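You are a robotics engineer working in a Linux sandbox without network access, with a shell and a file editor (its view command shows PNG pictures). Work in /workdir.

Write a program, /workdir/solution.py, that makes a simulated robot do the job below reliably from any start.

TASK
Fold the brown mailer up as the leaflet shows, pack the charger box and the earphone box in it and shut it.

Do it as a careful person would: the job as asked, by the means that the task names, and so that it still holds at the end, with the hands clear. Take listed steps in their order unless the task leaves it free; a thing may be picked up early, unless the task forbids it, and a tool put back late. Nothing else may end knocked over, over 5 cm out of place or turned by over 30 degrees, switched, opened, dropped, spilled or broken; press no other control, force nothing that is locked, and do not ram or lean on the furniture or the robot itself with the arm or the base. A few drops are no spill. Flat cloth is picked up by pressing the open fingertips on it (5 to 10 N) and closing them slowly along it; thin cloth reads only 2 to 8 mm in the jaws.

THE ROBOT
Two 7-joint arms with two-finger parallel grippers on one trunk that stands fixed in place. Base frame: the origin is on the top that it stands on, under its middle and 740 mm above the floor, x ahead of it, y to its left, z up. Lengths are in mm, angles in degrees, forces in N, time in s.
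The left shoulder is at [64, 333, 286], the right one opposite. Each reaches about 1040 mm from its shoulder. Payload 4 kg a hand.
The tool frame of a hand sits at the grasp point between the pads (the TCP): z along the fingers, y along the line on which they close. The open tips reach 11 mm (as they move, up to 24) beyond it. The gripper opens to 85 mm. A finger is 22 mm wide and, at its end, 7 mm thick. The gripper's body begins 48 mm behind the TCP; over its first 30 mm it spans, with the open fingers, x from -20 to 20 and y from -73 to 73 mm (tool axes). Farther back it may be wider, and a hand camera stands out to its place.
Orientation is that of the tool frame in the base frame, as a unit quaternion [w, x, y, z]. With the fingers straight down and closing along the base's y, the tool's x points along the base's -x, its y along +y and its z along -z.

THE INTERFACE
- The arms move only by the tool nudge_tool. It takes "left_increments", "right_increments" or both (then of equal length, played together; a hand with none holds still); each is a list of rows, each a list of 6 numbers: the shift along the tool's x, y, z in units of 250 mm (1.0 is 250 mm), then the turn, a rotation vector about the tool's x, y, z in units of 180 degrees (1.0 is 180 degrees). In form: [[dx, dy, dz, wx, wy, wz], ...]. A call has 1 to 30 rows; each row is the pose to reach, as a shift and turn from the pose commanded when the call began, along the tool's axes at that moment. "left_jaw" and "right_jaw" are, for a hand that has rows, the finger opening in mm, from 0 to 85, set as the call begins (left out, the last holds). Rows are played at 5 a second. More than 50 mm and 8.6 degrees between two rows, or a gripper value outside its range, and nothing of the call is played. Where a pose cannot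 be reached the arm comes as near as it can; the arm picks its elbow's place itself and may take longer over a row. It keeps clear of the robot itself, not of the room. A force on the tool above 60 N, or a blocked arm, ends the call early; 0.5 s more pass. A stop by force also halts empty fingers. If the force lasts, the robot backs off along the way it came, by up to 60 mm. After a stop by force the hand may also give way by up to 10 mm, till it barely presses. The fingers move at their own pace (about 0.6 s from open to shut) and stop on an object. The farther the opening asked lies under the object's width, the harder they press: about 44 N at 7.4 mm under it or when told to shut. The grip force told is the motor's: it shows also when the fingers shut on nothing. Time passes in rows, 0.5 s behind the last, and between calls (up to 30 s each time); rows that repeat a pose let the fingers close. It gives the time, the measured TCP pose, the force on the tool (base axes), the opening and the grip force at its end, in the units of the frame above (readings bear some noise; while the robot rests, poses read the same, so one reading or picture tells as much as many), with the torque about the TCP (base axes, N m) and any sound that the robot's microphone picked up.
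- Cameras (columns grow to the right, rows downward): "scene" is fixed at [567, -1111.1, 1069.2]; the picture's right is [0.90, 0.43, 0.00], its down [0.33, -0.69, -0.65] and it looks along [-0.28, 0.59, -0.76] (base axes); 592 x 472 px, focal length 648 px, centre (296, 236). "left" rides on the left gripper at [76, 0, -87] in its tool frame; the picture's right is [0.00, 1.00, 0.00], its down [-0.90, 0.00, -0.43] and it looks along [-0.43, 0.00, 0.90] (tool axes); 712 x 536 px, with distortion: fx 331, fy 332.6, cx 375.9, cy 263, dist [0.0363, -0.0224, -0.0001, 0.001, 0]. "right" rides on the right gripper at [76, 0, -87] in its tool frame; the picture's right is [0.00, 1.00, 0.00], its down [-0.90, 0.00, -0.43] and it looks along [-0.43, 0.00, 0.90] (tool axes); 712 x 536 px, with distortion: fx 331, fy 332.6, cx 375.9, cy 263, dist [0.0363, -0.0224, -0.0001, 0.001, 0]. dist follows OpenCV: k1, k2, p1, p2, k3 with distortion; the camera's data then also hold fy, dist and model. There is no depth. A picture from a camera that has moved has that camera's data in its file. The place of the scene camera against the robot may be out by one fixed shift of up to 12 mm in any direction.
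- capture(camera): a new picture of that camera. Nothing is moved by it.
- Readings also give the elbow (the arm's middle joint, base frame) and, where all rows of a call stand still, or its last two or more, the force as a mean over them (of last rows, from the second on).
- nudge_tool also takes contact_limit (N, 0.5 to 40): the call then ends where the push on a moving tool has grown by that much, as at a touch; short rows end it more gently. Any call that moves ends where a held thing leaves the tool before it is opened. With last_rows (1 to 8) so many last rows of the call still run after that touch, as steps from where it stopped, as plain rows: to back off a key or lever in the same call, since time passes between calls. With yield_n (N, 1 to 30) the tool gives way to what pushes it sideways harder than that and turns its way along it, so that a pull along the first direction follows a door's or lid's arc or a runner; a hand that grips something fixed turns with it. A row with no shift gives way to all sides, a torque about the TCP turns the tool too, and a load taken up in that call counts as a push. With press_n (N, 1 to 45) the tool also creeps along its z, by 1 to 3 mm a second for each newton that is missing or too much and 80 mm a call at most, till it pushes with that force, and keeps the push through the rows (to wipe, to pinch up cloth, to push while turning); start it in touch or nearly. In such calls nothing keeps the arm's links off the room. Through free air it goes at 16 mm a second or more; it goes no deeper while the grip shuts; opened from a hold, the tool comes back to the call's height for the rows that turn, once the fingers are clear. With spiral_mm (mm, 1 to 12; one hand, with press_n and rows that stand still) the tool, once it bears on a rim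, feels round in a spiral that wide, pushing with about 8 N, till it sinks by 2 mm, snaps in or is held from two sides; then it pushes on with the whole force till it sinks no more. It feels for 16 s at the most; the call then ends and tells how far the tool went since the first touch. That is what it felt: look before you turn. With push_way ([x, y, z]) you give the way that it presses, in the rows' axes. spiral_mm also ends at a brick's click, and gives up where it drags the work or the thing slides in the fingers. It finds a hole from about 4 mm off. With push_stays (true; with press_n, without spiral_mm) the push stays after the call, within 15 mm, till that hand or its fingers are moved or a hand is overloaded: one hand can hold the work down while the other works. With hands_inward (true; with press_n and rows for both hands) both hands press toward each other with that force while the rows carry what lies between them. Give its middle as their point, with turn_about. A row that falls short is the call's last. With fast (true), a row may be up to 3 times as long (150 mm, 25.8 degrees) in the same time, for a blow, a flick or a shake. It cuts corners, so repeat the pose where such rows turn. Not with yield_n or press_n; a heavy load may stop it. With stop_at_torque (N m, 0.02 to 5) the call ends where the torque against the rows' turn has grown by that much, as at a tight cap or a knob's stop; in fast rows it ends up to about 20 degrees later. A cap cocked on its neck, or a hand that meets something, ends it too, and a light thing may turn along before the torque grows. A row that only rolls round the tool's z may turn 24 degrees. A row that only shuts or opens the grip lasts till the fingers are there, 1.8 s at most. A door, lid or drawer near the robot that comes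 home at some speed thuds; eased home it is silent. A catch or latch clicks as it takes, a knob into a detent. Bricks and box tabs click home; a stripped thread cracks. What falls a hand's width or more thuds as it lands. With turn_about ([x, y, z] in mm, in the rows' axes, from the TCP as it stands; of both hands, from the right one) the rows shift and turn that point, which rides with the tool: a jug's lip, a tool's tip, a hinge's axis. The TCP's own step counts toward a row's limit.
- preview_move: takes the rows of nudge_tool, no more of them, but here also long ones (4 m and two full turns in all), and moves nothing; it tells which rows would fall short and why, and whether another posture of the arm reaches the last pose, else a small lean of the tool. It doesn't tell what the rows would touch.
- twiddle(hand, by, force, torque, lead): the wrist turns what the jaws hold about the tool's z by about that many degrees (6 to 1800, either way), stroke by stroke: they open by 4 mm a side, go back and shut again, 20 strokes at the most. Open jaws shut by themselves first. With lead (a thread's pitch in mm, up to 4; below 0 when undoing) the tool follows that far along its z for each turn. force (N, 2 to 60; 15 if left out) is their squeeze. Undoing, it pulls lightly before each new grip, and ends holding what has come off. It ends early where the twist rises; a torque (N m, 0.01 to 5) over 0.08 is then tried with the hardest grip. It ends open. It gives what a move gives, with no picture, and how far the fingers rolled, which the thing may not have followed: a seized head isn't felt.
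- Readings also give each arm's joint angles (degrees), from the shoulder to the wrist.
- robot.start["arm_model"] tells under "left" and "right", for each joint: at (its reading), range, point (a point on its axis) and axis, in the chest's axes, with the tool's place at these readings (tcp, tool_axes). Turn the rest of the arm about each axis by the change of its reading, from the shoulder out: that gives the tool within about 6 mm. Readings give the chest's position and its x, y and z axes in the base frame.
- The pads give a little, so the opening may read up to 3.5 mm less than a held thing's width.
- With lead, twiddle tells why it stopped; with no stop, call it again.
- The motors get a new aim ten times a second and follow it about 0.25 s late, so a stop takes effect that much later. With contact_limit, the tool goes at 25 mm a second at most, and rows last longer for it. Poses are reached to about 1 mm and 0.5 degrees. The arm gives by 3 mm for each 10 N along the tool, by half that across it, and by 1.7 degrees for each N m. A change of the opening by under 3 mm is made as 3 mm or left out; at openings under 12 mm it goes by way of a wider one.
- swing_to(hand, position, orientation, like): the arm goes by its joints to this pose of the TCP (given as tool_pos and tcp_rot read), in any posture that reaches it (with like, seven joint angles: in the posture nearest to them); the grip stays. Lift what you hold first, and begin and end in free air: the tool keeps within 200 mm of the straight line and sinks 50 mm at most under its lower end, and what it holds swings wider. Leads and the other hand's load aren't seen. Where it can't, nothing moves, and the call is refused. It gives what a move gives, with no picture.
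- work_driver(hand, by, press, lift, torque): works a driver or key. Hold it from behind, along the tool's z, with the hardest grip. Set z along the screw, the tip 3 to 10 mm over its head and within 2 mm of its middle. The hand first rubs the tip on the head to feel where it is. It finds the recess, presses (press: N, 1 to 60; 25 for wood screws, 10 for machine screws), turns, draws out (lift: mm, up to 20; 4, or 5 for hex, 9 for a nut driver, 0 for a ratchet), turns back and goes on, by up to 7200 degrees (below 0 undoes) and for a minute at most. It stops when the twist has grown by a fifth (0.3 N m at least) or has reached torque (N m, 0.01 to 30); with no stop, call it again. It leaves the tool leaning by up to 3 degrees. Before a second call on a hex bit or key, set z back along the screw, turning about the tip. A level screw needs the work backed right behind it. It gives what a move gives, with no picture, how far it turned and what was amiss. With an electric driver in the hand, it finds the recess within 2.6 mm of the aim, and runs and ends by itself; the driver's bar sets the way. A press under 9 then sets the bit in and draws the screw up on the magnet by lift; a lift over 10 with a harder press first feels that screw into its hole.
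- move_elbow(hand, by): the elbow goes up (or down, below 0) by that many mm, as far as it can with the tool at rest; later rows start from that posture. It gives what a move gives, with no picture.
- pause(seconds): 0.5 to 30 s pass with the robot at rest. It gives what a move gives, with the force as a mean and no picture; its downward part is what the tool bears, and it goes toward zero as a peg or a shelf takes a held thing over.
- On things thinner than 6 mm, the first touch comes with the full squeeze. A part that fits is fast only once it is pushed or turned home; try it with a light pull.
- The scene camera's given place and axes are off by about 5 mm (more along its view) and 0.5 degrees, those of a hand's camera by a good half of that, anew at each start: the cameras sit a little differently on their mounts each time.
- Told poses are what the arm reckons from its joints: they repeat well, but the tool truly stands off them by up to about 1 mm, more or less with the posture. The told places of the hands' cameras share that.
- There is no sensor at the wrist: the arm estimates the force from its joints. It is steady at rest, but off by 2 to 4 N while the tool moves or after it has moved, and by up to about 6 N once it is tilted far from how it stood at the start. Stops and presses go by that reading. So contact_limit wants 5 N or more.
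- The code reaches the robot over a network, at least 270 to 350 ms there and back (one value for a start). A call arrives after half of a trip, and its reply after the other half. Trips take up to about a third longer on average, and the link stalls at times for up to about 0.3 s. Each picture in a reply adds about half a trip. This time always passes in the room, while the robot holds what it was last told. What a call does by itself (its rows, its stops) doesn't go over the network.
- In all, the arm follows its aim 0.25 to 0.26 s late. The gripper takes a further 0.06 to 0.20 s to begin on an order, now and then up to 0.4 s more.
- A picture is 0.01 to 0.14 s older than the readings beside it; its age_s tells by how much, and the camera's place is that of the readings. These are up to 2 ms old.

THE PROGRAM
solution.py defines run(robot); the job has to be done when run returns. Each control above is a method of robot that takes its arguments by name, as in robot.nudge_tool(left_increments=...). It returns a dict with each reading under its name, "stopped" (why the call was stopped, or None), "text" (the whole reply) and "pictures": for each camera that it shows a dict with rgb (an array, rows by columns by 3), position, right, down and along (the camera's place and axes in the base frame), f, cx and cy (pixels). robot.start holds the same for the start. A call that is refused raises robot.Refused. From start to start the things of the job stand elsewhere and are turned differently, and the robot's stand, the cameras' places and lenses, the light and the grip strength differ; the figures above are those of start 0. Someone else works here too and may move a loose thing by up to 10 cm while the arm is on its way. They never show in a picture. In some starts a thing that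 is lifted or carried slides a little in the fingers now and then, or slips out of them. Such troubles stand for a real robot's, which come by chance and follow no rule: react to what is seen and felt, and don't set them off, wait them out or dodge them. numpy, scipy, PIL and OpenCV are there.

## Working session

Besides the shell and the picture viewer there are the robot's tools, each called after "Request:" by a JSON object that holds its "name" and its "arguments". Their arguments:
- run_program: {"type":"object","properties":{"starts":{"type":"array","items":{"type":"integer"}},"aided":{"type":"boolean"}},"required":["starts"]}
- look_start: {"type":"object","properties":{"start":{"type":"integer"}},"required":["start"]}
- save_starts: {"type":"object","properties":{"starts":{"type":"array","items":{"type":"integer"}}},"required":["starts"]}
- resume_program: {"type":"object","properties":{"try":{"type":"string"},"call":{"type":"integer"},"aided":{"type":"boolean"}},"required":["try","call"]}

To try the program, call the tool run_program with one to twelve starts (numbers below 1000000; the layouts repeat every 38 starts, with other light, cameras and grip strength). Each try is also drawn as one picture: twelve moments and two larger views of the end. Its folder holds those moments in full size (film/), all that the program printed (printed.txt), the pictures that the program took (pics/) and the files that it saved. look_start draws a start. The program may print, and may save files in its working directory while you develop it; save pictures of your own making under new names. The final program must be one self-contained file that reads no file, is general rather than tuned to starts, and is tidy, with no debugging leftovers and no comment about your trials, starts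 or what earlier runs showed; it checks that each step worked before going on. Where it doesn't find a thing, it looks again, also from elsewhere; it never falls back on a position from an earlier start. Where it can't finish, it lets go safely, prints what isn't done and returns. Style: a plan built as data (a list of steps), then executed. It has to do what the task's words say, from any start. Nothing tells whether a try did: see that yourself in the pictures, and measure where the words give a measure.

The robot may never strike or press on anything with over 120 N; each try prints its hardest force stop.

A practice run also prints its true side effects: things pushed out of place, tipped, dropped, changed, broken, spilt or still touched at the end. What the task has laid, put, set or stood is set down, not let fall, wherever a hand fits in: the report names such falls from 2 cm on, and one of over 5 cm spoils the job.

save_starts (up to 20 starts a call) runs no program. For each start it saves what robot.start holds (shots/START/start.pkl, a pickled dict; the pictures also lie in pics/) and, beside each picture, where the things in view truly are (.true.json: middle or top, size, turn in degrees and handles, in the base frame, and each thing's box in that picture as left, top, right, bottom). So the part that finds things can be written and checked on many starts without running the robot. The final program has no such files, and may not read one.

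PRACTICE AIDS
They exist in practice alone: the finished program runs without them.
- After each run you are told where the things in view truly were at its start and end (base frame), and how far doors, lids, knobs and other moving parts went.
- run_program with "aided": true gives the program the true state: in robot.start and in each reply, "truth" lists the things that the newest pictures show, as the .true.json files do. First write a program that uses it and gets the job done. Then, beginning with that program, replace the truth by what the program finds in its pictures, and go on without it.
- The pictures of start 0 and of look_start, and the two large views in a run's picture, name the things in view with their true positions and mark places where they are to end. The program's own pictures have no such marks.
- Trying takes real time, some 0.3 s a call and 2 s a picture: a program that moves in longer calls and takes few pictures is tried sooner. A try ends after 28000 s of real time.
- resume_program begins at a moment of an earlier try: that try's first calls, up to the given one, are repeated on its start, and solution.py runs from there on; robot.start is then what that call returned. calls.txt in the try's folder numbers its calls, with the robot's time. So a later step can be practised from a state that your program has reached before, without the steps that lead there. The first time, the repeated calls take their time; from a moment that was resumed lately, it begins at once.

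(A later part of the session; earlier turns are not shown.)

```bash
cd /workdir; cat src/p2_world.py; cat src/p3_steps.py
```

```text
# ---------------------------------------------------------------- the things
# The mailer's own frame: u to the right, v toward the lid, from the middle of its floor.

@dataclass
class Panel:
    parent: str
    hinge: np.ndarray       # a point of its crease on the flat blank
    outward: float          # heading from the crease to its free end
    outline: np.ndarray

    def __post_init__(self):
        self.hinge = np.array([*self.hinge, CARD / 2])
        self.outline = np.array([(u, v, CARD / 2) for u, v in self.outline], float)
        self.sides = ConvexHull(self.outline[:, :2]).equations

    def gap(self, points):
        """Distance from points, given on the flat blank, to the panel."""
        aside = (points[..., :2] @ self.sides[:, :2].T + self.sides[:, 2]).max(-1)
        return np.hypot(np.maximum(aside, 0), points[..., 2] - CARD / 2) - CARD / 2


def mirrored(half):
    return half + [(-u, v) for u, v in reversed(half)]


def blank():
    """The panels of the flat blank, parents first."""
    panels = {
        "floor": Panel("", (0, 0), 0, mirrored([(98.3, -56.5), (98.3, 56.5)])),
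        "front wall": Panel("floor", (0, -56.5), -90, mirrored(
            [(0, -109), (7, -112), (10, -119), (95, -119), (95, -56.5)])),
        "back wall": Panel("floor", (0, 56.5), 90, mirrored([(95, 56.5), (95, 119.4)])),
        "lid": Panel("back wall", (0, 119.4), 90, mirrored([(86.9, 119.4), (86.9, 228.9)])),
        "flap": Panel("lid", (0, 228.9), 90, mirrored(
            [(84, 228.9), (84, 268), (79, 280), (67, 285)]))}
    ear = [(95, 59), (145, 59), (145, 102), (123, 117), (95, 117)]
    for side, s in SIDES.items():
        def add(name, parent, hinge, outline):
            panels[f"{side} {name}"] = Panel(parent, (s * hinge, 0), 90 - 90 * s,
                                             [(s * u, v) for u, v in outline])
        add("front ear", "front wall", 95, [(u, -v) for u, v in ear])
        add("back ear", "back wall", 95, ear)
        add("wing", "lid", 86.9, [(86.9, 121), (100, 124.4), (117, 136.4), (132, 154.4),
                                  (143, 171.4), (143, 203), (86.9, 222)])
        add("outer wall", "floor", 98.3, [(98.3, -57), (161.3, -57), (161.3, 57), (98.3, 57)])
        add("wall top", f"{side} outer wall", 161.3,
            [(161.3, -54), (168.2, -54), (168.2, 54), (161.3, 54)])
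        add("inner wall", f"{side} wall top", 168.2,
            [(168.2, -53), (230, -51), (230, 51), (168.2, 53)])
    return panels


CARD = 3.0
SIDES = {"left": -1, "right": 1}
PANELS = blank()
FLAT = {name: 0.0 for name in PANELS}
BOXES = {"charger box": np.array([98.0, 52.0, 20.0]), "earphone box": np.array([78.0, 50.0, 18.0])}
TABLE = np.array([700.0, 375.0])            # half sizes; the wall runs along its +y edge
LEAFLET = np.array([210.0, 96.5, 265.0])    # half sizes and height; it faces -y
LEAFLET_RAKE = 26.8                         # its board leans back by this much


def panel_frames(folds):
    """For each panel, the rotation and shift that take it from the flat blank to its place."""
    frames = {"": (np.eye(3), np.zeros(3))}
    for name, panel in PANELS.items():
        axis = np.array([sin(panel.outward), -cos(panel.outward), 0.0])
        turn = cv2.Rodrigues(axis * np.radians(folds[name]))[0]
        matrix, shift = frames[panel.parent]
        frames[name] = matrix @ turn, matrix @ (panel.hinge - turn @ panel.hinge) + shift
    return frames


def outlines(folds):
    frames = panel_frames(folds)
    return {name: panel.outline @ frames[name][0].T + frames[name][1]
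            for name, panel in PANELS.items()}


def card_gap(balls, folds, names=PANELS):
    """The gap from each ball, given in the mailer's frame, to those panels."""
    frames = panel_frames(folds)
    return np.min([PANELS[name].gap((balls - frames[name][1]) @ frames[name][0])
                   for name in names], 0) - RADII[:balls.shape[-2]]


def card_points(folds):
    """Points all round the panels' edges."""
    points = []
    for outline in outlines(folds).values():
        for a, b in zip(outline, np.roll(outline, -1, 0)):
            points += list(np.linspace(a, b, int(norm(b - a) // 35) + 1, endpoint=False))
    return thinned(np.array(points), 18)


def thinned(points, spacing):
    return points[np.unique(np.round(points / spacing), axis=0, return_index=True)[1]]


@dataclass
class Scene:
    """Where things stand; each place is x, y and a heading."""
    table: np.ndarray = None
    leaflet: np.ndarray = None
    mailer: np.ndarray = None
    folds: dict = field(default_factory=FLAT.copy)
    boxes: dict = field(default_factory=dict)       # those that lie on the table
    packed: list = field(default_factory=list)

    def room_gap(self, points):
        """Distance from points to the wall and the leaflet."""
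        gap = TABLE[1] - to_local(self.table, points)[..., 1]
        if self.leaflet is None:
            return gap
        p = to_local(self.leaflet, points)
        board = p[..., 2] * sin(LEAFLET_RAKE) - (p[..., 1] + LEAFLET[1]) * cos(LEAFLET_RAKE)
        return np.minimum(gap, np.maximum(board, box_gap(p, -LEAFLET, LEAFLET)))

    def box_gap(self, points, name):
        half = BOXES[name] * [0.5, 0.5, 1.0]
        return box_gap(to_local(self.boxes[name], points), -half, half)

    def inset(self, points):
        """How far points lie within the table's edges."""
        return (TABLE - np.abs(to_local(self.table, points)[..., :2])).min(-1)

    def reach(self, hand, poses):
        """For poses of a hand: its arm's balls, the room that it has, its last joint."""
        balls, room, twist = posture(hand, poses)
        near = room > -15
        some = balls[near]
        room[near] = np.min([room[near], stand_gap(some) - 8,
                             (self.room_gap(some) - RADII).min(-1) - 8], 0)
        return balls, room, twist


# ---------------------------------------------------------------- the steps of the job
# All poses here are in the mailer's frame.  One hand works, the other holds the card down.

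@dataclass
class Stroke:
    keys: np.ndarray
    step: float = 12.0      # mm a row
    dwell: float = 0.0      # seconds to stay at its end
    bears: float = 0.0      # the force with which it bears on an edge of the card
    toward: float = 0.0     # the heading of that force
    exact: bool = False     # whether to make up at its end for what the arms give way
    onward: bool = False    # whether it keeps what was made up before it
    tilt: float = 0.0       # by how much the holding hand raises the mailer's right end
    presses: float = 0.0    # the force with which it presses down at its end

    def __post_init__(self):
        self.keys = np.reshape(self.keys, (-1, 7))


@dataclass
class Fold:
    """A step that folds panels: the ways to work it, and where the card may be held."""
    name: str
    ways: list              # each a list of strokes that begins and ends in free air
    holds: np.ndarray
    sets: dict              # the angles at which it leaves its panels
    passes: list = ()       # angles on the way, of which the holding hand keeps clear
    spare: list = ()        # panels of which the working hand keeps clear
    line: tuple = None      # the heading of its hardest push, and how far aside it may be held

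    def prepare(self, before):
        """Work out which ways go with which holds, given the folds made before."""
        self.before, self.after = before, {**before, **self.sets}
        paths = [dense(np.concatenate([s.keys for s in way]), 14, 8) for way in self.ways]
        self.samples = np.array([path[spread_out(path, 6)] for path in paths])
        holding = hand_balls(self.holds)
        coming = hand_balls(np.array([drawn_back(self.holds, by) for by in range(0, 81, 16)]))
        clear = np.min(
            [holding_gap(coming, self.holds, before, PANELS).min(0)]
            + [holding_gap(holding, self.holds, {**before, **angles}, PANELS)
               for angles in (self.sets, *self.passes)], 0)
        self.fits = np.array([mutual_gap(hand_balls(path)[:, None], holding).min(0)
                              for path in paths]) - ARMS_APART
        if self.spare:
            states = before, {**before, "back wall": before["back wall"] - 10}
            gaps = [[min(card_gap(hand_balls(path), folds, self.spare).min() for folds in states)]
                    for path in paths]
            self.fits = np.minimum(self.fits, 4 * np.array(gaps) - 6)
        aside = np.zeros(self.fits.shape)
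        if self.line:
            offsets = turned(self.holds - np.array([way[1].keys[0] for way in self.ways])[:, None],
                             -self.line[0])[..., 1]
            aside = np.where(pinches(self.holds), 20, 36 * np.abs(offsets) / self.line[1])
        self.fits = np.minimum(self.fits, np.minimum(5 * clear + 5, 4 * (44 - aside)))
        ways, holds = self.fits.max(1) > 0, self.fits.max(0) > 0
        self.ways = [way for way, good in zip(self.ways, ways) if good]
        self.samples, self.holds = self.samples[ways], self.holds[holds]
        self.fits = self.fits[ways][:, holds]
        self.awkward = 0.05 * (2 * norm(self.samples[..., LEAN_X:JAW]).min(-1)[:, None]
                               + norm(self.holds[:, LEAN_X:JAW]) + aside[ways][:, holds])

    def rooms(self, scene, places):
        return best_ways(scene, self, places)[:, 0]


ARMS_APART = 14.0
HOLD_FORCE, HOLD_OPENING = 34.0, 44.0
GRIP_HEIGHT, GRIP_OPENING = 26.0, 34.0
WALL_BEND, WALL_DWELL = 148.0, 12.0     # a wall bent over this far springs back to upright


def spread_out(path, count):
    """Indices of a few poses that stand for a whole path."""
    marks = hand_balls(path)[:, [0, -1]].reshape(len(path), -1)
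    chosen = [int(path[:, Z].argmin())]
    while len(chosen) < count:
        chosen.append(int(norm(marks[:, None] - marks[chosen]).min(1).argmax()))
    return sorted(chosen)


def pinches(holds):
    return holds[..., JAW] == GRIP_OPENING


def backs(holds):
    return holds[..., JAW] == 0


def holding_gap(balls, holds, folds, names):
    """The gap from a holding hand to the raised panels, but for the one that it holds."""
    raised = [name for name, outline in outlines(folds).items()
              if name in names and outline[:, 2].max() > 8]
    return np.min([card_gap(balls, folds, [name]).min(-1)
                   + 99 * (pinches(holds) & (name == "front wall"))
                   + 8 * (backs(holds) & (name == "back wall")) for name in raised]
                  + [np.full(balls.shape[:-2], 99.0)], 0)


def drawn_back(poses, by):
    """The same poses, drawn back along the tool."""
    poses = poses.copy()
    poses[..., :3] += by * hand_axes(poses)[..., 2, :]
    return poses


def holds_at(spots, leans=None, opening=HOLD_OPENING):
    """Poses that set both parted fingertips on the card, with the hand leaning all ways."""
    leans = leans or [(lean, toward) for lean in (0, 16, 30)
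                      for toward in range(0, 360 if lean else 180, 30)]
    return np.array([pose(u, v, 8 * sin(lean) - 1, toward + yaw, lean, toward, opening)
                     for u, v in spots for lean, toward in leans for yaw in (0, 180)])


def grips_on(name, spots, leans):
    """Poses that pinch the upright front wall or flap, leaning along it."""
    v = PANELS[name].hinge[1]
    return np.array([pose(u, v, GRIP_HEIGHT, yaw, lean, 0, GRIP_OPENING) for u in spots
                     for lean in leans for yaw in (0, 180)])


def holds_in_tray(s):
    """Pinches on the front wall, toward one end of the tray."""
    return grips_on("front wall", (0, s * 25, s * 52), s * np.array([-24, -12, 0, 12, 24, 36]))


def tilted(hold, angle):
    """A pinch on the front wall, moved so that it tips the mailer up on one end."""
    rise = (hold[X] + 120 * np.sign(angle)) * sin(angle)
    return shifted(hold, x=-hold[Z] * sin(angle), z=rise) - angle * np.eye(7)[LEAN_X]


def pressing(hand, hold, depth):
    """The pose to ask for so that the arm, giving way by that depth, bears straight down."""
    outward = hold[:2] - SHOULDER[hand][:2]
    return shifted(hold, *(-0.3 * depth * outward / norm(outward)), -depth)


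@dataclass
class Blade:
    """The shut fingers set across a crease; they touch the card with their inner edge."""
    origin: tuple           # a point of the crease
    outward: float
    camera_out: bool
    along: float            # lean along the crease

    def at(self, out, z, lean=0.0):
        """The pose with that edge so far out from the crease, the hand leaning outward."""
        tilt = turned(stack(lean, self.along), self.outward)
        key = stack(0, 0, 0, self.outward + (0 if self.camera_out else 180),
                    tilt[..., 0], tilt[..., 1], 0)
        across = hand_axes(key)[..., 0, :] * (1 if self.camera_out else -1)
        edge = to_base(np.array([*self.origin, self.outward]), stack(out, 0, z))
        tip = edge + 11 * across + UP * 7 * abs(sin(self.along))
        return key * np.ones(tip.shape[:-1] + (1,)) + np.pad(tip, [(0, 0)] * (tip.ndim - 1) + [(0, 4)])

    def on(self, angle, radius, lean=0.0):
        """The pose with that edge on the underside of a panel folded to that angle."""
        return self.at(*underside(angle, radius), lean)


def underside(angle, radius):
    return (radius * cos(angle) + CARD / 2 * sin(angle),
            radius * sin(angle) + CARD / 2 * (1 - cos(angle)))


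def blades(origins, outward, alongs=(-20, 0, 20)):
    return [Blade(origin, outward, camera_out, along) for origin in origins
            for camera_out in (True, False) for along in alongs]


def pick_up(blade, length, angle, force):
    """Strokes that lift a flat panel by friction, let it sink back and get the fingers under."""
    turn = np.r_[0, 0, 0, 0, 1, 2, 4, np.arange(7, angle + 1, 3.5)]
    clear = length + 10
    return [Stroke([blade.at(clear, 45), blade.at(clear, 10)], 30),
            Stroke([blade.at(clear, -1), blade.at(length, -1)], 4),
            Stroke(shifted(blade.on(turn, length), z=-1), bears=force, toward=blade.outward + 180),
            Stroke([blade.at(clear, 16), blade.at(clear, 2), blade.at(length - 3, 2)], 10)]


def crease(blade, length, force, most, dwell, lean):
    """Fold a flat panel over to that angle and let it spring back."""
    rising, over = np.arange(20, 91, 10), np.linspace(90, most, 10)
    out, z = underside(rising, length)
    back = np.linspace(most, 80, 6)
    leaning = lambda angle: lean * np.clip((angle - 80) / 50, 0, 1)
    return pick_up(blade, length, 38.5, force) + [
        Stroke(np.r_[blade.at(out - 2, z - 14), blade.on(over, length - 13, leaning(over))],
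               12, dwell, exact=True),
        Stroke(np.r_[blade.on(back, length - 13, leaning(back)),
                     [blade.at(length, length - 13), blade.at(length, length + 30)]], 18)]


def crease_step(name, length, force, spots, most, dwell, rest, held):
    panel = PANELS[name]
    origins = [panel.hinge[:2] + spot for spot in np.array(spots, float)]
    ways = [crease(blade, length, force, most, dwell, lean)
            for blade in blades(origins, panel.outward) for lean in (0, 18)[:1 + (most > 120)]]
    return Fold(name, ways, holds_at(held), {name: rest}, [{name: 120}, {name: most}],
                line=(panel.outward, 32))


def flap_step():
    return crease_step("flap", 56, 13, [(-35, 0), (0, 0), (35, 0)], 108, 0, 55,
                       [(u, 145) for u in (-30, 0, 30)])


def front_step():
    step = crease_step("front wall", 62.5, 14, [(-32, 0), (32, 0)], WALL_BEND, WALL_DWELL, 90,
                       [(u, 25) for u in (-30, 0, 30)])
    step.sets.update({f"{side} front ear": -15 for side in SIDES})
    return step


def holds_on_sides():
    """Holds on the flat side panels, beyond the sweep of the wings."""
    return np.concatenate([
        holds_at([(s * 168, 0), (s * 188, 0)], [(0, 0)] + [
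            (lean, 90 - 90 * s + turn) for lean in (14, 28) for turn in (-45, 0, 45)], 62)
        for s in SIDES.values()])


def raise_step():
    """Draw the lid up by its flap, so that the back wall stays raised."""
    ways = []
    for s, along, yaw in itertools.product(SIDES.values(), (-24, -12, 0, 12), (0, 180)):
        def grip(angle, jaw=0.0):
            lean = -0.25 * np.asarray(angle, float)
            return stack(s * 50, 56.5 + 171.5 * cos(angle) + GRIP_HEIGHT * sin(lean),
                         171.5 * sin(angle) + GRIP_HEIGHT * cos(lean), yaw, s * along, lean, jaw)
        start, end = grip(0, GRIP_OPENING), grip(50, GRIP_OPENING)
        edge = shifted(drawn_back(start, 16), y=28)
        ways.append([Stroke([drawn_back(edge, 42), edge, start], 15), Stroke(grip(0)),
                     Stroke(grip(np.linspace(8, 98, 11)), 14, 4), Stroke(grip([82, 66, 50]), 20),
                     Stroke(end), Stroke(drawn_back(end, 60), 20)])
    return Fold("lid", ways, holds_on_sides(), {"back wall": 48, "flap": 45}, [{"back wall": 98}],
                line=(90, 135))


def back_step():
    """Get behind the back wall and push it over, lid and all."""
    turn = np.linspace(75, WALL_BEND, 10)
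    push, radial = stack(0, -sin(turn), cos(turn)), stack(0, cos(turn), sin(turn))
    ways = []
    for s, along, yaw in itertools.product(SIDES.values(), (-24, -12, 0, 12), (0, 180)):
        arc = stack(0, 0, 0, yaw, s * along, np.interp(turn, (85, WALL_BEND), (34, 10)), 0)
        arc = touching(arc, [s * 72, 56.5, CARD / 2] + 52 * radial, push)
        behind = shifted(arc[0], y=62, z=-26)
        ways.append([Stroke([shifted(behind, y=45, z=45), behind], 25),
                     Stroke(arc, 12, WALL_DWELL, exact=True),
                     Stroke([*arc[::-1], shifted(arc[0], y=30, z=45)], 16)])
    sets = {"back wall": 90, **{f"{side} back ear": -15 for side in SIDES}}
    return Fold("back wall", ways, holds_on_sides(), sets,
                [{"back wall": angle} for angle in (70, 110, 130, WALL_BEND)], line=(90, 120))


FINGERS = np.array([(x, y, h) for x in (-11, 11) for y, h in
                    ((7, 0), (-7, 0), (13, 6), (-13, 6), (13, 30), (-13, 30))], float)


def touching(poses, spots, ways):
    """These poses, moved so that the shut fingers push the card that way at those spots."""
    width = (FINGERS @ hand_axes(poses) * ways[..., None, :]).sum(-1).max(-1) + CARD / 2
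    poses[..., :3] = spots - ways * width[..., None]
    return poses


def swing_step(name, radius, height, most, dwell, spare):
    """Push an ear or a wing round its upright crease."""
    hinge = PANELS[name].hinge
    s, e = np.sign(hinge[X]), -1 if "front" in name else 1
    turn = np.r_[0, 0, np.arange(30, 150, 20), most]
    radius = np.interp(turn, (0, 90), (radius + 7, radius))
    push = stack(-s * sin(turn), -e * cos(turn), 0)
    spot = stack(hinge[X] + s * radius * cos(turn), e * (56.5 - radius * sin(turn)), height)
    spot[0] -= 34 * push[0]
    out, along = 90 - 90 * s, -90 * e
    swing = lambda share: np.interp(turn, (20, 150), (out, out + share * wrap(along - out)))
    leans = [(0, 0), (18, out), (18, 90), (18, -90), (20, swing(1)), (28, swing(1))]
    arcs = [pose(0 * turn, 0, 0, yaw, lean, toward)
            for yaw in range(0, 360, 45) for lean, toward in leans]
    arcs += [pose(0, 0, 0, swing(roll) + yaw, np.interp(turn, (30, 110), leans), swing(share))
             for leans in ((30, 24), (38, 26), (45, 32)) for share in (0.75, 1)
             for roll in (0.5, 1) for yaw in (-25, 0, 25)]
    ways = []
    for arc in arcs:
        arc = touching(arc, spot, push)
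        away = shifted(arc[4], s * 8)
        ways.append([Stroke([drawn_back(arc[0], 65), arc[0]], 30), Stroke(arc, 12, dwell),
                     Stroke([*arc[:4:-1], away, drawn_back(away, 65)], 20)])
    return Fold(name, ways, holds_in_tray(-s), {name: 90}, spare=spare)


def ear_step(side, end):
    return swing_step(f"{side} {end} ear", 36, {"front": 27, "back": 16}[end], 162, 2,
                      ["lid", "flap", f"{side} wing"])


def wing_step(side):
    return swing_step(f"{side} wing", 42, 116, 162, 8, ["lid", "flap"])


def side_step(side):
    """Get under a side, crease it, roll it over the ears and press its tabs into their slots."""
    s, ways = SIDES[side], []
    for (yaw, forward), lean in itertools.product(((-90, 14), (-90, 22), (90, 30)), (18, 26)):
        def shut(*path):
            """Poses of the shut fingers: u, z and the lean outward."""
            u, z, out = np.array(path, float).T
            v = np.interp(z, (30, 70), (-6, -26))
            return stack(s * u, v, z + 11 * sin(forward) - 2, yaw, s * out, -forward, 0)

        def astride(*path):
            """Poses of the parted fingers: the outer tip's u and z, the lean, the opening."""
            u, z, out, jaw = np.array(path, float).T
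            keys = shut(*zip(u - jaw / 2 * cos(out), z + jaw / 2 * sin(out), out))
            return drawn_back(with_jaw(keys, jaw), -shortfall(jaw)[:, None])

        beside, behind, pushed = (pose(s * u, v, 128, yaw, 28, 90 - 90 * s)
                                  for u, v in ((205, 110), (120, 126), (120, 47)))
        upright = [Stroke([shifted(beside, y=-90), beside, shifted(behind, s * 30, 14), behind], 28),
                   Stroke(pushed, 14, 1),
                   Stroke([shifted(pushed, y=36), shifted(beside, y=-20), shifted(beside, y=-90)], 22)]
        ways.append([
            *upright,
            Stroke(shut((275, 70, lean), (262, 7, lean)), 25),
            Stroke(shut((229, 7, lean), (227, 18, lean)), 10, tilt=6.5 * s),
            Stroke(shut((208, 38, lean), (158, 90, lean), (125, 101, 18), (94, 102, 14), (69, 92, 6),
                        (54, 72, 0), (50, 54, 0), (49, 31, 0), (54, 19, 0)), 12, 3),
            Stroke(shut((48, 34, 0), (48, 70, 0), (70, 100, 8), (120, 112, 18), (165, 115, 30)), 22),
            *upright,
            Stroke(astride((189, 98, 35, 53))),
            Stroke(astride((151, 43, 35, 53), (128, 48, 30, 53), (112, 48, 22, 53), (102, 46, 12, 53),
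                           (101, 25, 0, 53), (101, 11, 0, 53), (101, 10, 0, 38), (101, 9, 0, 24)), 11),
            Stroke(shut((95.5, 8, 0))),
            Stroke(astride((110, 9, 0, 30), (110, 82, 0, 30)), 16),
            Stroke(shut((94, 80, 0), (94, 69, 0)), 6, presses=34),
            Stroke(drawn_back(shut((94, 69, 0)), 50), 20)])
    names = [f"{side} {part}" for part in ("outer wall", "wall top", "inner wall")]
    return Fold(f"{side} side", ways, holds_in_tray(-s), dict.fromkeys(names, 90),
                spare=["front wall", "lid", "flap"])


def shortfall(opening):
    """By how much parted fingertips fall short of shut ones."""
    return 13 * (opening / 85) ** 2.2


def backstops():
    """Poses that set the shut fingers behind the back wall."""
    leans = [(lean, toward) for lean in (24, 32, 40) for toward in range(0, 181, 30)]
    keys = np.array([pose(u, 0, 0, yaw, *lean) for u in (-62, 0, 62) for lean in leans
                     for yaw in range(0, 360, 45)])
    return touching(keys, stack(keys[:, X], 57, 42), np.array([[0.0, -1.0, 0.0]]))


def shut_step(lid=0.0, flap=45.0):
    """Draw the lid down by its flap, tuck that in behind the front wall and press it home."""
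    lids = np.r_[lid, np.linspace(lid, 53, 7), 53, 58, 63, 68]
    flaps = np.r_[flap, np.linspace(flap, 102, 7), 110, 111, 110, 107]
    total, radius = lids + flaps, np.interp(lids + flaps, (60, 150), (40, 33))
    push = stack(0, -cos(total), -sin(total))
    ways = []
    for u, along, (yaw, forward) in itertools.product(
            (-62, 0, 62), (-20, 0, 20), ((90, 10), (90, 24), (-90, 10), (-90, 24), (0, 28), (180, 28))):
        spot = stack(u, 56.5 - 109.5 * sin(lids) - radius * sin(total),
                     64.4 + 109.5 * cos(lids) + radius * cos(total))
        spot[0] -= 30 * push[0]
        arc = touching(stack(0, 0, 0, yaw, along, np.interp(total, (70, 150), (0, -forward)), 0),
                       spot, push)
        away, top = shifted(arc[-1], y=-22, z=6), stack(u / 2, -32, 135, yaw, along, 0, 0)
        ways.append([Stroke([drawn_back(arc[0], 30), arc[0]], 25),
                     Stroke(arc[1:-3], 10, exact=True), Stroke(arc[-4:], 6, onward=True),
                     Stroke([away, shifted(away, z=60), top], 20),
                     Stroke([shifted(top, z=-35), shifted(top, y=-6, z=-66)], 8, 10, presses=14),
                     Stroke(shifted(top, y=-6), 10)])
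    return Fold("shut", ways, backstops(), {"lid": 90, "flap": 90}, line=(90, 30))


BOX_OPENING = 74.0
BOX_GRIPS = np.array([stack(along, 0, 5 + 0.3 * abs(side), yaw, lean, side, BOX_OPENING)
                      for along in (0, -14, 14, -27, 27) for lean in (0, -12, 12, -24, 24, -36, 36)
                      for side in (0, -10, 10) for yaw in (0, 180)])


class Pack:
    """A step that sets a box down in the tray, lengthwise from front to back."""

    def __init__(self, name, u, aside=None):
        self.name, self.place = name, np.array([u, 0.0, -90.0])
        self.grips = np.array([pose(along, 0, 5.5, 0, lean, 0, BOX_OPENING)
                               for along, lean in ((0, 25), (-3, 29), (5, 20))])
        width = BOXES[name][1]
        self.ways = []
        for down in with_jaw(shifted(placed(self.place, self.grips), z=CARD), 0):
            over, home = shifted(down, y=-3, z=76), shifted(down, y=6)
            free = with_jaw(home, width + 8)
            way = [Stroke([shifted(over, y=-50, z=6), over], 15),
                   Stroke([shifted(down, y=-3, z=45), shifted(down, z=8), down, home], 7),
                   Stroke(free), Stroke(shifted(free, y=-8, z=32), 12)]
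            if aside:
                start, end = (shifted(down, edge - width / 2 - 13 - u, 3) for edge in (u - 7, aside))
                way += [Stroke([shifted(start, z=26), start, end, shifted(end, -8)], 8)]
            last = way[-1].keys[-1]
            self.ways.append(way + [Stroke([shifted(last, y=-12, z=45), shifted(last, y=-60, z=95)], 20)])

    def prepare(self, before):
        self.before = self.after = before
        paths = [dense(np.concatenate([s.keys for s in way]), 14, 8) for way in self.ways]
        self.samples = np.array([path[spread_out(path, 5)] for path in paths])

    def choices(self, scene, places):
        """The room that each hand has for each way at each place, the box's grip included."""
        rooms = np.array([scene.reach(hand, placed(places[:, None, None], self.samples))[1].min(-1)
                          for hand in HANDS]).swapaxes(0, 1)
        if self.name in scene.boxes:
            rooms = np.minimum(rooms, [grip_room(scene, hand, self.name, self.grips) for hand in HANDS])
        lying = lying_room(scene, places, card_points(self.before))
        return np.minimum(rooms, 2 * lying[:, None, None] + 6) - np.arange(len(self.ways))

    def rooms(self, scene, places):
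        return in_chunks(lambda some: self.choices(scene, some).max((1, 2)), places, 500)
```

```bash
cd /workdir; cat src/p4_planner.py; cat src/p6_job.py
```

```text
# ---------------------------------------------------------------- where and how to work

AMPLE = 30.0                # room beyond this counts for little
ENOUGH = 8.0                # with this much room a step is done where the mailer lies
MOVE_COST, GRIP_COST = 700.0, 400.0
GRID_AXES = np.arange(80, 681, 40.0), np.arange(-720, 721, 40.0), np.arange(-180, 180, 15.0)
GRID = np.stack(np.meshgrid(*GRID_AXES, indexing="ij"), -1).reshape(-1, 3)
GRID_SHAPE = tuple(len(axis) for axis in GRID_AXES)
FLOOR_CORNERS = PANELS["floor"].outline * [0.8, 0.8, 1]


def in_chunks(function, items, size):
    parts = [function(items[k:k + size]) for k in range(0, max(len(items), 1), size)]
    return np.concatenate(parts)


def lying_room(scene, places, points):
    """The room that card with these edge points has at each place."""
    raised = points[points[:, 2] > 8]

    def room(some):
        gaps = [scene.room_gap(to_base(some[:, None], points)).min(-1) - 12,
                scene.inset(to_base(some[:, None], FLOOR_CORNERS)).min(-1)]
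        upright = to_base(some[:, None], raised)
        return np.min(gaps + [rod_gap(upright, a, b).min(-1, initial=999) - r - 8
                              for a, b, r in STAND[:5]], 0)
    return in_chunks(room, places, 2000)


def swept_card(step):
    """Edge points of the card on its way through a step."""
    states = [{name: angle + share * (step.after[name] - angle)
               for name, angle in step.before.items()} for share in (0, 0.2, 0.6, 1)]
    return thinned(np.concatenate([card_points(folds) for folds in states]), 24)


def best_ways(scene, step, places, held=None):
    """For each place: room, working hand, way and hold.  A hold already taken is favoured."""
    def best(some):
        found = np.zeros((len(some), 4))
        found[:, 0] = -99
        for index, hand in enumerate(HANDS):
            work, work_room, twist = scene.reach(hand, placed(some[:, None, None], step.samples))
            work_room = np.where(np.ptp(twist, axis=-1) < 180, work_room.min(-1), -99)
            rows = np.flatnonzero(work_room.max(-1) > -10)
            holds = placed(some[rows, None], step.holds)
            hold, hold_room, _ = scene.reach(OTHER[hand], holds)
            hold_room = np.minimum(hold_room, scene.inset(holds[..., :3]) - 12)
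            rooms = np.broadcast_arrays(work_room[rows, :, None], hold_room[:, None], step.fits)
            merit = (np.minimum(np.min(rooms, 0), AMPLE)
                     + 0.02 * np.minimum(rooms, 70).sum(0) - step.awkward)
            if held is not None and held[0] == OTHER[hand]:
                merit = merit + 12 * ((norm(step.holds - held[1]) < 1) & (merit > ENOUGH))
            merit = merit.reshape(len(rows), step.fits.size)
            top = np.argsort(-merit, -1)[:, :8 if len(places) > 1 else 200]
            ways, takes = np.unravel_index(top, step.fits.shape)
            line = np.arange(len(rows))[:, None]
            apart = mutual_gap(work[rows[:, None], ways], hold[line, takes, None]).min(-1)
            merit = merit[line, top] - np.maximum(AMPLE - apart + ARMS_APART, 0) + np.maximum(
                AMPLE - step.fits[ways, takes], 0)
            pick = line[:, 0], merit.argmax(-1)
            better = merit[pick] > found[rows, 0]
            found[rows[better]] = stack(merit[pick], index, ways[pick], takes[pick])[better]
        return found

    found = np.zeros((len(places), 4))
    found[:, 0] = np.minimum(lying_room(scene, places, swept_card(step)), 99)
    rows = np.flatnonzero(found[:, 0] > -10)
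    lying = found[rows, 0]
    found[rows] = in_chunks(best, places[rows], 60)
    found[rows, 0] = np.minimum(found[rows, 0], 2 * lying + 6)
    return found


def cost_of(room):
    return np.where(room > 0, 0.6 * np.maximum(AMPLE - room, 0) ** 2, np.inf)


def within_reach(scene):
    spans = np.array([norm(GRID[:, :2] - SHOULDER[hand][:2]) for hand in HANDS])
    return (spans.max(0) < 900) & (spans.min(0) > 150) & (scene.inset(GRID * [1, 1, 0]) > 45)


def outlook(scene, steps):
    """For each step and each place of the grid, what it costs to do it there and go on."""
    rows = np.flatnonzero(within_reach(scene))
    costs, onward = {}, np.zeros(len(GRID))
    for step in reversed(steps):
        cost = np.full(len(GRID), np.inf)
        cost[rows] = cost_of(step.rooms(scene, GRID[rows]))
        costs[step.name] = cost + onward
        onward = np.minimum(costs[step.name], min(costs[step.name].min() + MOVE_COST, 1e5))
    return costs


def handles(folds):
    """The grips by which the mailer can be drawn over the table: (hand, pose) each."""
    names = ["front wall"] if folds["front wall"] > 40 else ["flap"] if folds["flap"] > 40 else []
    return [(hand, grip) for name in names for hand in HANDS
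            for grip in grips_on(name, (0,), (-24, 0, 24))]


def drag_room(scene, hand, grip, places, points):
    _, room, twist = scene.reach(hand, placed(places, grip))
    return np.minimum(room, lying_room(scene, places, points) + 5), twist


def between(start, end, step=20.0, turn=6.0):
    count = int(max(norm(end[:2] - start[:2]) / step, abs(end[2] - start[2]) / turn)) + 1
    return np.linspace(start, end, count + 1)


def plan_drag(scene, costs):
    """The legs, (hand, grip, places) each, that take the mailer to the best place in reach."""
    grips, points = handles(scene.folds), card_points(scene.folds)
    rows = np.flatnonzero(scene.inset(GRID * [1, 1, 0]) > 45)
    lying = lying_room(scene, GRID[rows], points)
    rows, lying = rows[lying > 0], lying[lying > 0]
    count, places = len(rows), GRID[rows]
    index = np.full(len(GRID), -1)
    index[rows] = np.arange(count)
    index = np.pad(index.reshape(GRID_SHAPE), ((1, 1), (1, 1), (0, 0)), constant_values=-1)
    pairs = np.concatenate([stack(index, np.roll(index, shift, (0, 1, 2))).reshape(-1, 2)
                            for shift in itertools.product((-1, 0, 1), repeat=3) if any(shift)])
    a, b = pairs[pairs.min(1) >= 0].astype(int).T
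    length = lambda p, q: np.hypot(norm(p[..., :2] - q[..., :2]), 1.5 * wrap(p[..., 2] - q[..., 2]))
    source, first = count * (len(grips) + 1), length(places, scene.mailer)
    edges = []
    for layer, (hand, grip) in enumerate(grips, 1):
        _, room, twist = scene.reach(hand, placed(places, grip))
        worry = 0.4 * (1 + (np.maximum(AMPLE - np.minimum(room, lying), 0) / 12) ** 2)
        good = (room[a] > 3) & (room[b] > 3) & (np.abs(twist[a] - twist[b]) < 60)
        nodes, free = layer * count + np.arange(count), np.flatnonzero(room > 3)
        edges += [stack(nodes[a], nodes[b], length(places[a], places[b]) * worry[b])[good],
                  stack(nodes, np.arange(count), 1.0)[free],
                  stack(np.arange(count), nodes, GRIP_COST + 150 * worry)[free]]
        _, here, twist_here = scene.reach(hand, placed(scene.mailer[None], grip))
        if here[0] > 0:
            near = free[(first[free] < 75) & (np.abs(twist[free] - twist_here) < 60)]
            edges.append(stack(source, nodes[near], first[near] + cost_of(here[0]) + 1))
    edges = np.concatenate(edges) if edges else np.zeros((0, 3))
    graph = coo_matrix((edges[:, 2], edges[:, :2].astype(int).T), (source + 1, source + 1))
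    distance, previous = dijkstra(graph.tocsr(), indices=source, return_predecessors=True)
    total = distance[:count] + costs[rows]
    if not np.isfinite(total).any():
        raise Halt("there is no place within reach at which to go on")
    chain = [int(total.argmin())]
    while previous[chain[0]] != source:
        chain.insert(0, previous[chain[0]])
    legs, start = [], scene.mailer
    for layer, nodes in itertools.groupby(chain, lambda node: node // count):
        if layer:
            way = np.array([start] + [places[node % count] for node in nodes])
            way[:, 2] = np.unwrap(way[:, 2], period=360)
            legs.append((*grips[layer - 1], straightened(scene, *grips[layer - 1], way, points)))
            start = way[-1]
    return legs


def straightened(scene, hand, grip, way, points):
    """The way with its corners cut wherever that leaves as much room."""
    rooms = drag_room(scene, hand, grip, way, points)[0]
    kept = [0]
    while kept[-1] < len(way) - 1:
        for end in range(len(way) - 1, kept[-1], -1):
            room, twist = drag_room(scene, hand, grip, between(way[kept[-1]], way[end]), points)
            if (room.min() > min(rooms[kept[-1]:end + 1].min() - 2, 20)
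                    and np.abs(np.diff(twist)).max() < 60):
                break
        kept.append(end)
    return np.concatenate([between(way[i], way[j])[1:] for i, j in zip(kept, kept[1:])])


def rest_poses(hand):
    """Poses high up, all round the arm's base."""
    way = np.arange(-120, 121, 20.0)
    return np.concatenate([
        pose(SHOULDER[hand][0] + out * cos(way), SHOULDER[hand][1] + out * sin(way), z, way + yaw)
        for out, z in ((300, 400), (380, 300)) for yaw in (-80, 0, 80)])


def air_room(scene, hand, poses, other, load=0.0):
    """The room at poses in free air, and the last joint; other holds the other arm's balls."""
    balls, room, twist = scene.reach(hand, poses)
    gaps = [room, poses[:, Z] - load - 4, mutual_gap(balls, other) - ARMS_APART]
    low = balls[:, :IN_HAND]
    if scene.mailer is not None:
        gaps.append(card_gap(to_local(scene.mailer, low), scene.folds).min(-1) - 8)
        if load:
            under = to_local(scene.mailer, poses[:, None, :3])
            gaps.append(card_gap(under, scene.folds)[:, 0] + RADII[0] - 58)
    gaps += [(scene.box_gap(low, name) - RADII[:IN_HAND]).min(-1) - 5 - load for name in scene.boxes]
    return np.min(gaps, 0), twist


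POSE_SCALE = np.array([1, 1, 1, 1.5, 4, 4, 0])


def plan_route(scene, hand, start, goal, other, load=0.0):
    """A dense path through free air, or None.  It is sought among poses strewn about."""
    ends = with_jaw(np.array([start, unwound(hand, goal)]), max(start[JAW], goal[JAW]))
    end_rooms = air_room(scene, hand, ends, other, load)[0]
    chance = np.random.default_rng(0)

    def spare(poses, margin):
        room, twist = air_room(scene, hand, poses, other, load)
        near = norm((poses[:, None] - ends) * POSE_SCALE) * margin / 200 + end_rooms - 3
        return room - np.minimum(near.min(-1), margin), twist

    def passes(a, b, margin):
        room, twist = spare(np.r_[[a], dense([a, b], 18, 8)], margin)
        return room.min() >= 0 and np.abs(np.diff(twist)).max() < 90

    def search(margin, count):
        share = np.clip(chance.uniform(-0.6, 1.6, (count, 1)), 0, 1)
        scatter = chance.choice([0.25, 0.5, 1, 2], (count, 1)) * [70, 70, 70, 35, 12, 12, 0]
        nodes = ends[0] + share * (ends[1] - ends[0]) + scatter * (
            chance.normal(size=(count, 7)) + np.eye(7)[Z])
        nodes = nodes[(spare(nodes, margin)[0] > 2) & (norm(nodes[:, LEAN_X:JAW]) < 45)]
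        nodes = np.r_[ends, nodes]
        costs = norm((nodes[:, None] - nodes) * POSE_SCALE) ** 1.6
        tried = {}
        for _ in range(150):
            previous = dijkstra(costs, indices=1, return_predecessors=True)[1]
            chain = [0]
            while previous[chain[-1]] >= 0:
                chain.append(previous[chain[-1]])
            if chain[-1] != 1:
                return None
            for edge in zip(chain, chain[1:]):
                if edge not in tried:
                    tried[edge] = passes(*nodes[list(edge)], margin)
                    costs[edge[::-1]] *= tried[edge]
            if all(tried[edge] for edge in zip(chain, chain[1:])):
                return nodes[chain]

    for margin, count in ((30, 250), (14, 500), (4, 1200)):
        keys = ends if passes(*ends, margin) else search(margin, count)
        if keys is not None:
            kept = [0]
            while kept[-1] < len(keys) - 1:
                kept.append(next(k for k in range(len(keys) - 1, 0, -1) if k == kept[-1] + 1
                                 or passes(keys[kept[-1]], keys[k], margin)))
            return with_jaw(dense(keys[kept]), goal[JAW])
    return None


def grip_room(scene, hand, name, grips, places=None):
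    """The room that a hand has to take a box by these grips, where it lies or at those places."""
    places = scene.boxes[name] if places is None else places[:, None]
    poses = placed(places, grips)
    balls, room, _ = scene.reach(hand, poses)
    room = np.minimum(room, scene.reach(hand, shifted(poses, z=70))[1])
    low = balls[..., :IN_HAND, :]
    gaps = [room] + [(scene.box_gap(low, other) - RADII[:IN_HAND]).min(-1) + 4
                     for other in scene.boxes if other != name]
    raised = [panel for panel, outline in outlines(scene.folds).items() if outline[:, 2].max() > 8]
    if raised:
        gaps.append(card_gap(to_local(scene.mailer, low), scene.folds, raised).min(-1))
    return np.min(gaps, 0)


def footprint(step, place):
    """Points on the table that the card or the fingers may pass over in a step."""
    tips = np.concatenate([step.samples.reshape(-1, 7)])[:, :3]
    ring = 35 * stack(cos(np.arange(0, 360, 60)), sin(np.arange(0, 360, 60)), 0)
    points = np.r_[swept_card(step), (tips[tips[:, Z] < 45][:, None] + ring).reshape(-1, 3)]
    return to_base(place, thinned(points[points[:, 2] < 45] * [1, 1, 0], 24))


def trail(folds, legs):
    """Points on the table that the card passes over as it is drawn along."""
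    points = card_points(folds)
    places = np.concatenate([leg[2] for leg in legs])
    swept = to_base(places[:, None], points[points[:, 2] < 45] * [1, 1, 0])
    return thinned(swept.reshape(-1, 3), 16)


def ground_needed(scene, steps, costs):
    """Points on the table that the card is likely to pass over in these steps."""
    scene, ground = replace(scene), []
    for step in steps:
        scene.folds = step.before
        if handles(scene.folds) and step.rooms(replace(scene, boxes={}), scene.mailer[None])[0] < ENOUGH:
            legs = plan_drag(scene, costs[step.name])
            ground.append(trail(scene.folds, legs))
            scene.mailer = legs[-1][2][-1]
        ground.append(footprint(step, scene.mailer))
    return thinned(np.concatenate(ground), 24)


def plan_parking(scene, name, packing_grips, ground):
    """Choices of (hand, grip, place) that take a box off that ground, the best first."""
    spots = GRID[(GRID[:, 2] % 30 == 0)]
    spots = np.r_[spots, spots[spots[:, 0] < 400] - [360, 0, 0]]
    spots = spots[scene.inset(spots * [1, 1, 0]) > 75]
    others = [place[None, :2] for other, place in scene.boxes.items() if other != name]
    apart = in_chunks(lambda some: norm(some[:, None, :2] - ground[:, :2]).min(-1), spots, 500) - 56
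    for other in others:
        apart = np.minimum(apart, 2 * (norm(spots[:, :2] - other) - 125))
    spots, apart = spots[apart > 10], apart[apart > 10]
    awkward = norm(BOX_GRIPS[:, [X, LEAN_X, LEAN_Y]] * [0.3, 0.1, 1.0])
    found = []
    for hand in HANDS:
        ease = np.minimum(grip_room(scene, hand, name, BOX_GRIPS), AMPLE) - awkward
        later = grip_room(scene, hand, name, packing_grips[:1], spots)[:, 0]
        for index in [k for k in np.argsort(-ease)[:6] if ease[k] + awkward[k] > -4]:
            level = BOX_GRIPS[index] * [1, 1, 1, 1, 1, 0, 1]
            room = np.minimum(grip_room(scene, hand, name, level[None], spots)[:, 0], later)
            merit = (3 * ease[index] + 3 * np.minimum(room, AMPLE) + np.minimum(apart, 130)
                     - 0.05 * norm(spots[:, :2] - scene.boxes[name][:2]) - 999 * (room < ENOUGH))
            found += [(merit[k], hand, BOX_GRIPS[index], spots[k]) for k in np.argsort(-merit)[:2]]
    return [choice[1:] for choice in sorted(found, key=lambda choice: -choice[0]) if choice[0] > -500]


# ---------------------------------------------------------------- doing the job

LOAD = 16.0     # a held box reaches this far under the fingertips
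FAR_OFF = np.full((1, 3), 9999.0)


class Hands:
    """Moves the hands about the scene and holds the mailer."""

    def __init__(self, robot):
        self.arms, self.scene = Arms(robot), Scene()
        self.held = None    # the hand that holds the mailer, and its pose in the mailer's frame

    def holds(self, hand):
        return self.held is not None and self.held[0] == hand

    def body(self, hand):
        return posture(hand, self.arms.told[hand])[0]

    def route(self, hand, goal, load=0.0):
        return plan_route(self.scene, hand, self.arms.told[hand], goal, self.body(OTHER[hand]), load)

    def follow(self, hand, route):
        stopped = self.arms.play({hand: route})
        if not stopped and norm(self.body(hand)[ELBOW] - self.arms.reading[hand + "_elbow"]) > 70:
            self.arms.take(self.arms.robot.move_elbow(hand=hand, by=200))
        self.arms.settle(hand)
        if stopped or norm((self.arms.told[hand] - route[-1])[:3]) > 10:
            raise Halt(f"the {hand} hand didn't get through: {stopped or 'it fell short'}")

    def make_room(self, hand, poses, always=False):
        """Take this hand out of the way of those poses of the other hand."""
        other = posture(OTHER[hand], np.reshape(poses, (-1, 7)))[0]
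        if not always and mutual_gap(other, self.body(hand)).min() > 45:
            return
        rests = np.array([unwound(hand, key) for key in rest_poses(hand)])
        rests[:, JAW] = self.arms.told[hand][JAW]
        balls, room, _ = self.scene.reach(hand, rests)
        apart = mutual_gap(balls[:, None], other).min(-1)
        merit = (3 * np.minimum(room, 30) + np.minimum(apart, 200 if always else 90)
                 - 0.1 * norm((rests - self.arms.told[hand])[:, :4]))
        for index in [k for k in np.argsort(-merit) if room[k] > 5][:5]:
            route = self.route(hand, rests[index])
            if route is not None:
                return self.follow(hand, route)

    def travel(self, hand, goal, load=0.0):
        """Go through free air; the other hand makes room if it is free to."""
        other, free = OTHER[hand], not self.holds(OTHER[hand])
        if free:
            self.make_room(other, goal)
        route = self.route(hand, goal, load)
        if route is None and free:
            self.make_room(other, dense([self.arms.told[hand], unwound(hand, goal)], 60, 30), True)
            route = self.route(hand, goal, load)
        if route is None:
            raise Halt(f"there is no clear way for the {hand} hand")
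        self.follow(hand, route)

    def at(self, poses):
        return placed(self.scene.mailer, poses)

    def way_in(self, hold):
        """The poses that lead down to a hold; a pinch comes over its panel's edge."""
        if backs(hold):
            return np.array([drawn_back(shifted(hold, y=14), 70), shifted(hold, y=14), hold])
        if not pinches(hold):
            return np.array([drawn_back(hold, 80), drawn_back(hold, 8)])
        name = "front wall" if hold[Y] < 0 else "flap"
        out, z = underside(self.scene.folds[name], 58)
        out *= np.sign(hold[Y])
        edge = shifted(drawn_back(hold, max(z - 8 - hold[Z], 1)), y=out)
        return np.array([drawn_back(edge, 42), edge, hold])

    def press(self, hand, force, touch=None):
        """Bear down from the pose of first touch till the force is there.  Returns the force."""
        touch = self.arms.told[hand] if touch is None else touch
        free, depth, borne = self.arms.force(hand), force / 4, 0.0
        for _ in range(6):
            if self.arms.move(hand, pressing(hand, touch, depth), 3):
                continue
            borne = (self.arms.force(hand) - free)[2]
            if borne > 0.87 * force or depth > force + 8:
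                break
            depth = min(depth * force / max(borne, 1), depth + force / 4)
        return borne

    def take_hold(self, hand, hold):
        if self.holds(hand) and norm(self.held[1] - hold) < 1:
            return
        self.let_go()
        way = self.at(self.way_in(hold))
        self.make_room(OTHER[hand], way)
        self.travel(hand, way[0])
        self.held = hand, hold
        self.arms.move(hand, way[1:], 15)
        if backs(hold):
            good = True
        elif pinches(hold):
            self.arms.move(hand, with_jaw(way[-1], 0))
            good = 0.5 < self.arms.gap(hand) < 8
        else:
            good = self.press(hand, HOLD_FORCE, self.at(hold)) > HOLD_FORCE / 2
        if not good:
            raise Halt(f"the {hand} hand didn't get hold of the mailer")

    def let_go(self):
        if self.held is None:
            return
        (hand, hold), self.held = self.held, None
        here = self.arms.told[hand]
        if pinches(hold):
            self.arms.move(hand, with_jaw(here, hold[JAW]))
        way = self.at(self.way_in(hold))
        for _ in range(2):
            if not self.arms.move(hand, way[::-1], 20):
                break

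    def drag(self, hand, grip, places):
        self.take_hold(hand, grip)
        path = with_jaw(placed(places, grip), 0)
        self.make_room(OTHER[hand], path, self.arms.told[OTHER[hand]][Z] < 280)
        stopped = self.arms.move(hand, path)
        self.scene.mailer = places[-1]
        if stopped:
            raise Halt(f"the mailer didn't come along: {stopped}")

    def lift_edge(self, hand, stroke):
        """Bear on a panel's edge, lift it and draw off.  Returns what went wrong, or None."""
        keys, toward = self.at(stroke.keys), self.scene.mailer[2] + stroke.toward
        way = stack(cos(toward), sin(toward), 0)
        stopped = self.arms.push(hand, keys, way, stroke.bears)
        beyond = (self.arms.told[hand] - keys[-1])[:3] @ way
        log('   edge beyond %.1f' % beyond, self.arms.told[hand][:3] - keys[-1][:3])
        self.arms.move(hand, shifted(self.arms.told[hand], *(-(30 + beyond) * way)), 10)
        self.arms.settle(hand)
        return stopped or ("the card's edge slipped off the fingers" if beyond > 18 else None)

    def make_up(self, hand, keys):
        """Push on along the last stretch till the hand is truly at its end."""
        way = (keys[-1] - keys[-2])[:3] / norm((keys[-1] - keys[-2])[:3])
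        holder, hold = self.held
        for _ in range(3):
            given = (self.arms.measured(holder) - self.at(hold)) * (hold[JAW] <= GRIP_OPENING)
            short = (keys[-1] + given - self.arms.measured(hand))[:3] @ way
            log('   short %.1f' % short)
            if short < 0.7 or self.arms.move(hand, shifted(self.arms.told[hand], *(short * way)), 8):
                break

    def work(self, hand, strokes):
        self.travel(hand, self.at(strokes[0].keys[0]))
        tilt = 0.0
        for stroke in strokes:
            if stroke.tilt != tilt:
                tilt, (holder, hold) = stroke.tilt, self.held
                self.arms.move(holder, self.at(with_jaw(tilted(hold, tilt), 0)), 4, 2)
            keys = self.at(stroke.keys)
            if stroke.onward:
                keys = shifted(keys, *(self.arms.told[hand] - keys[0])[:3])
            if not stroke.bears:
                trouble = self.arms.move(hand, keys, stroke.step)
            else:
                trouble = self.lift_edge(hand, stroke)
            if trouble:
                self.arms.move(hand, drawn_back(self.arms.told[hand], 40))
                raise Halt(trouble)
            if stroke.exact:
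                self.make_up(hand, self.at(stroke.keys))
            if stroke.presses:
                self.press(hand, stroke.presses)
            if stroke.dwell:
                self.arms.wait(stroke.dwell)

    def grip_box(self, hand, name, grip):
        """Take a box from the table and lift it."""
        down = placed(self.scene.boxes[name], grip)
        above = shifted(down, z=70)
        self.travel(hand, above)
        if self.arms.move(hand, [shifted(down, z=25), down], 12):
            raise Halt(f"the {hand} hand didn't get down round the {name}")
        self.arms.move(hand, with_jaw(down, 0))
        self.arms.move(hand, with_jaw(above, 0), 15)
        del self.scene.boxes[name]
        self.check_grip(hand, name)

    def check_grip(self, hand, name):
        if abs(self.arms.gap(hand) - BOXES[name][1] + 1.5) > 4.5:
            raise Halt(f"the {hand} hand doesn't hold the {name}")

    def park(self, name, choices):
        """Move a box by the first of these choices for which there is a way through the air."""
        self.let_go()
        for hand, grip, place in choices:
            up = unwound(hand, shifted(placed(self.scene.boxes[name], grip), z=70))
            down = with_jaw(placed(place, grip * [1, 1, 1, 1, 1, 0, 1]), 0)
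            legs = (self.arms.told[hand], up, 0), (up, shifted(down, z=60), LOAD)
            if all(plan_route(self.scene, hand, a, b, FAR_OFF, load) is not None
                   for a, b, load in legs):
                break
        else:
            raise Halt(f"the {name} can't be moved out of the way")
        log('   parks',hand,grip,place)
        self.grip_box(hand, name, grip)
        self.travel(hand, shifted(down, z=60), LOAD)
        self.arms.move(hand, [shifted(down, z=12), down], 8)
        self.arms.move(hand, with_jaw(down, BOX_OPENING))
        self.arms.move(hand, with_jaw(shifted(down, z=70), BOX_OPENING), 25)
        self.scene.boxes[name] = place

    def pack(self, hand, name, grip, strokes):
        self.let_go()
        self.grip_box(hand, name, grip)
        self.travel(hand, self.at(strokes[0].keys[0]), LOAD)
        self.check_grip(hand, name)
        self.work(hand, strokes)
```

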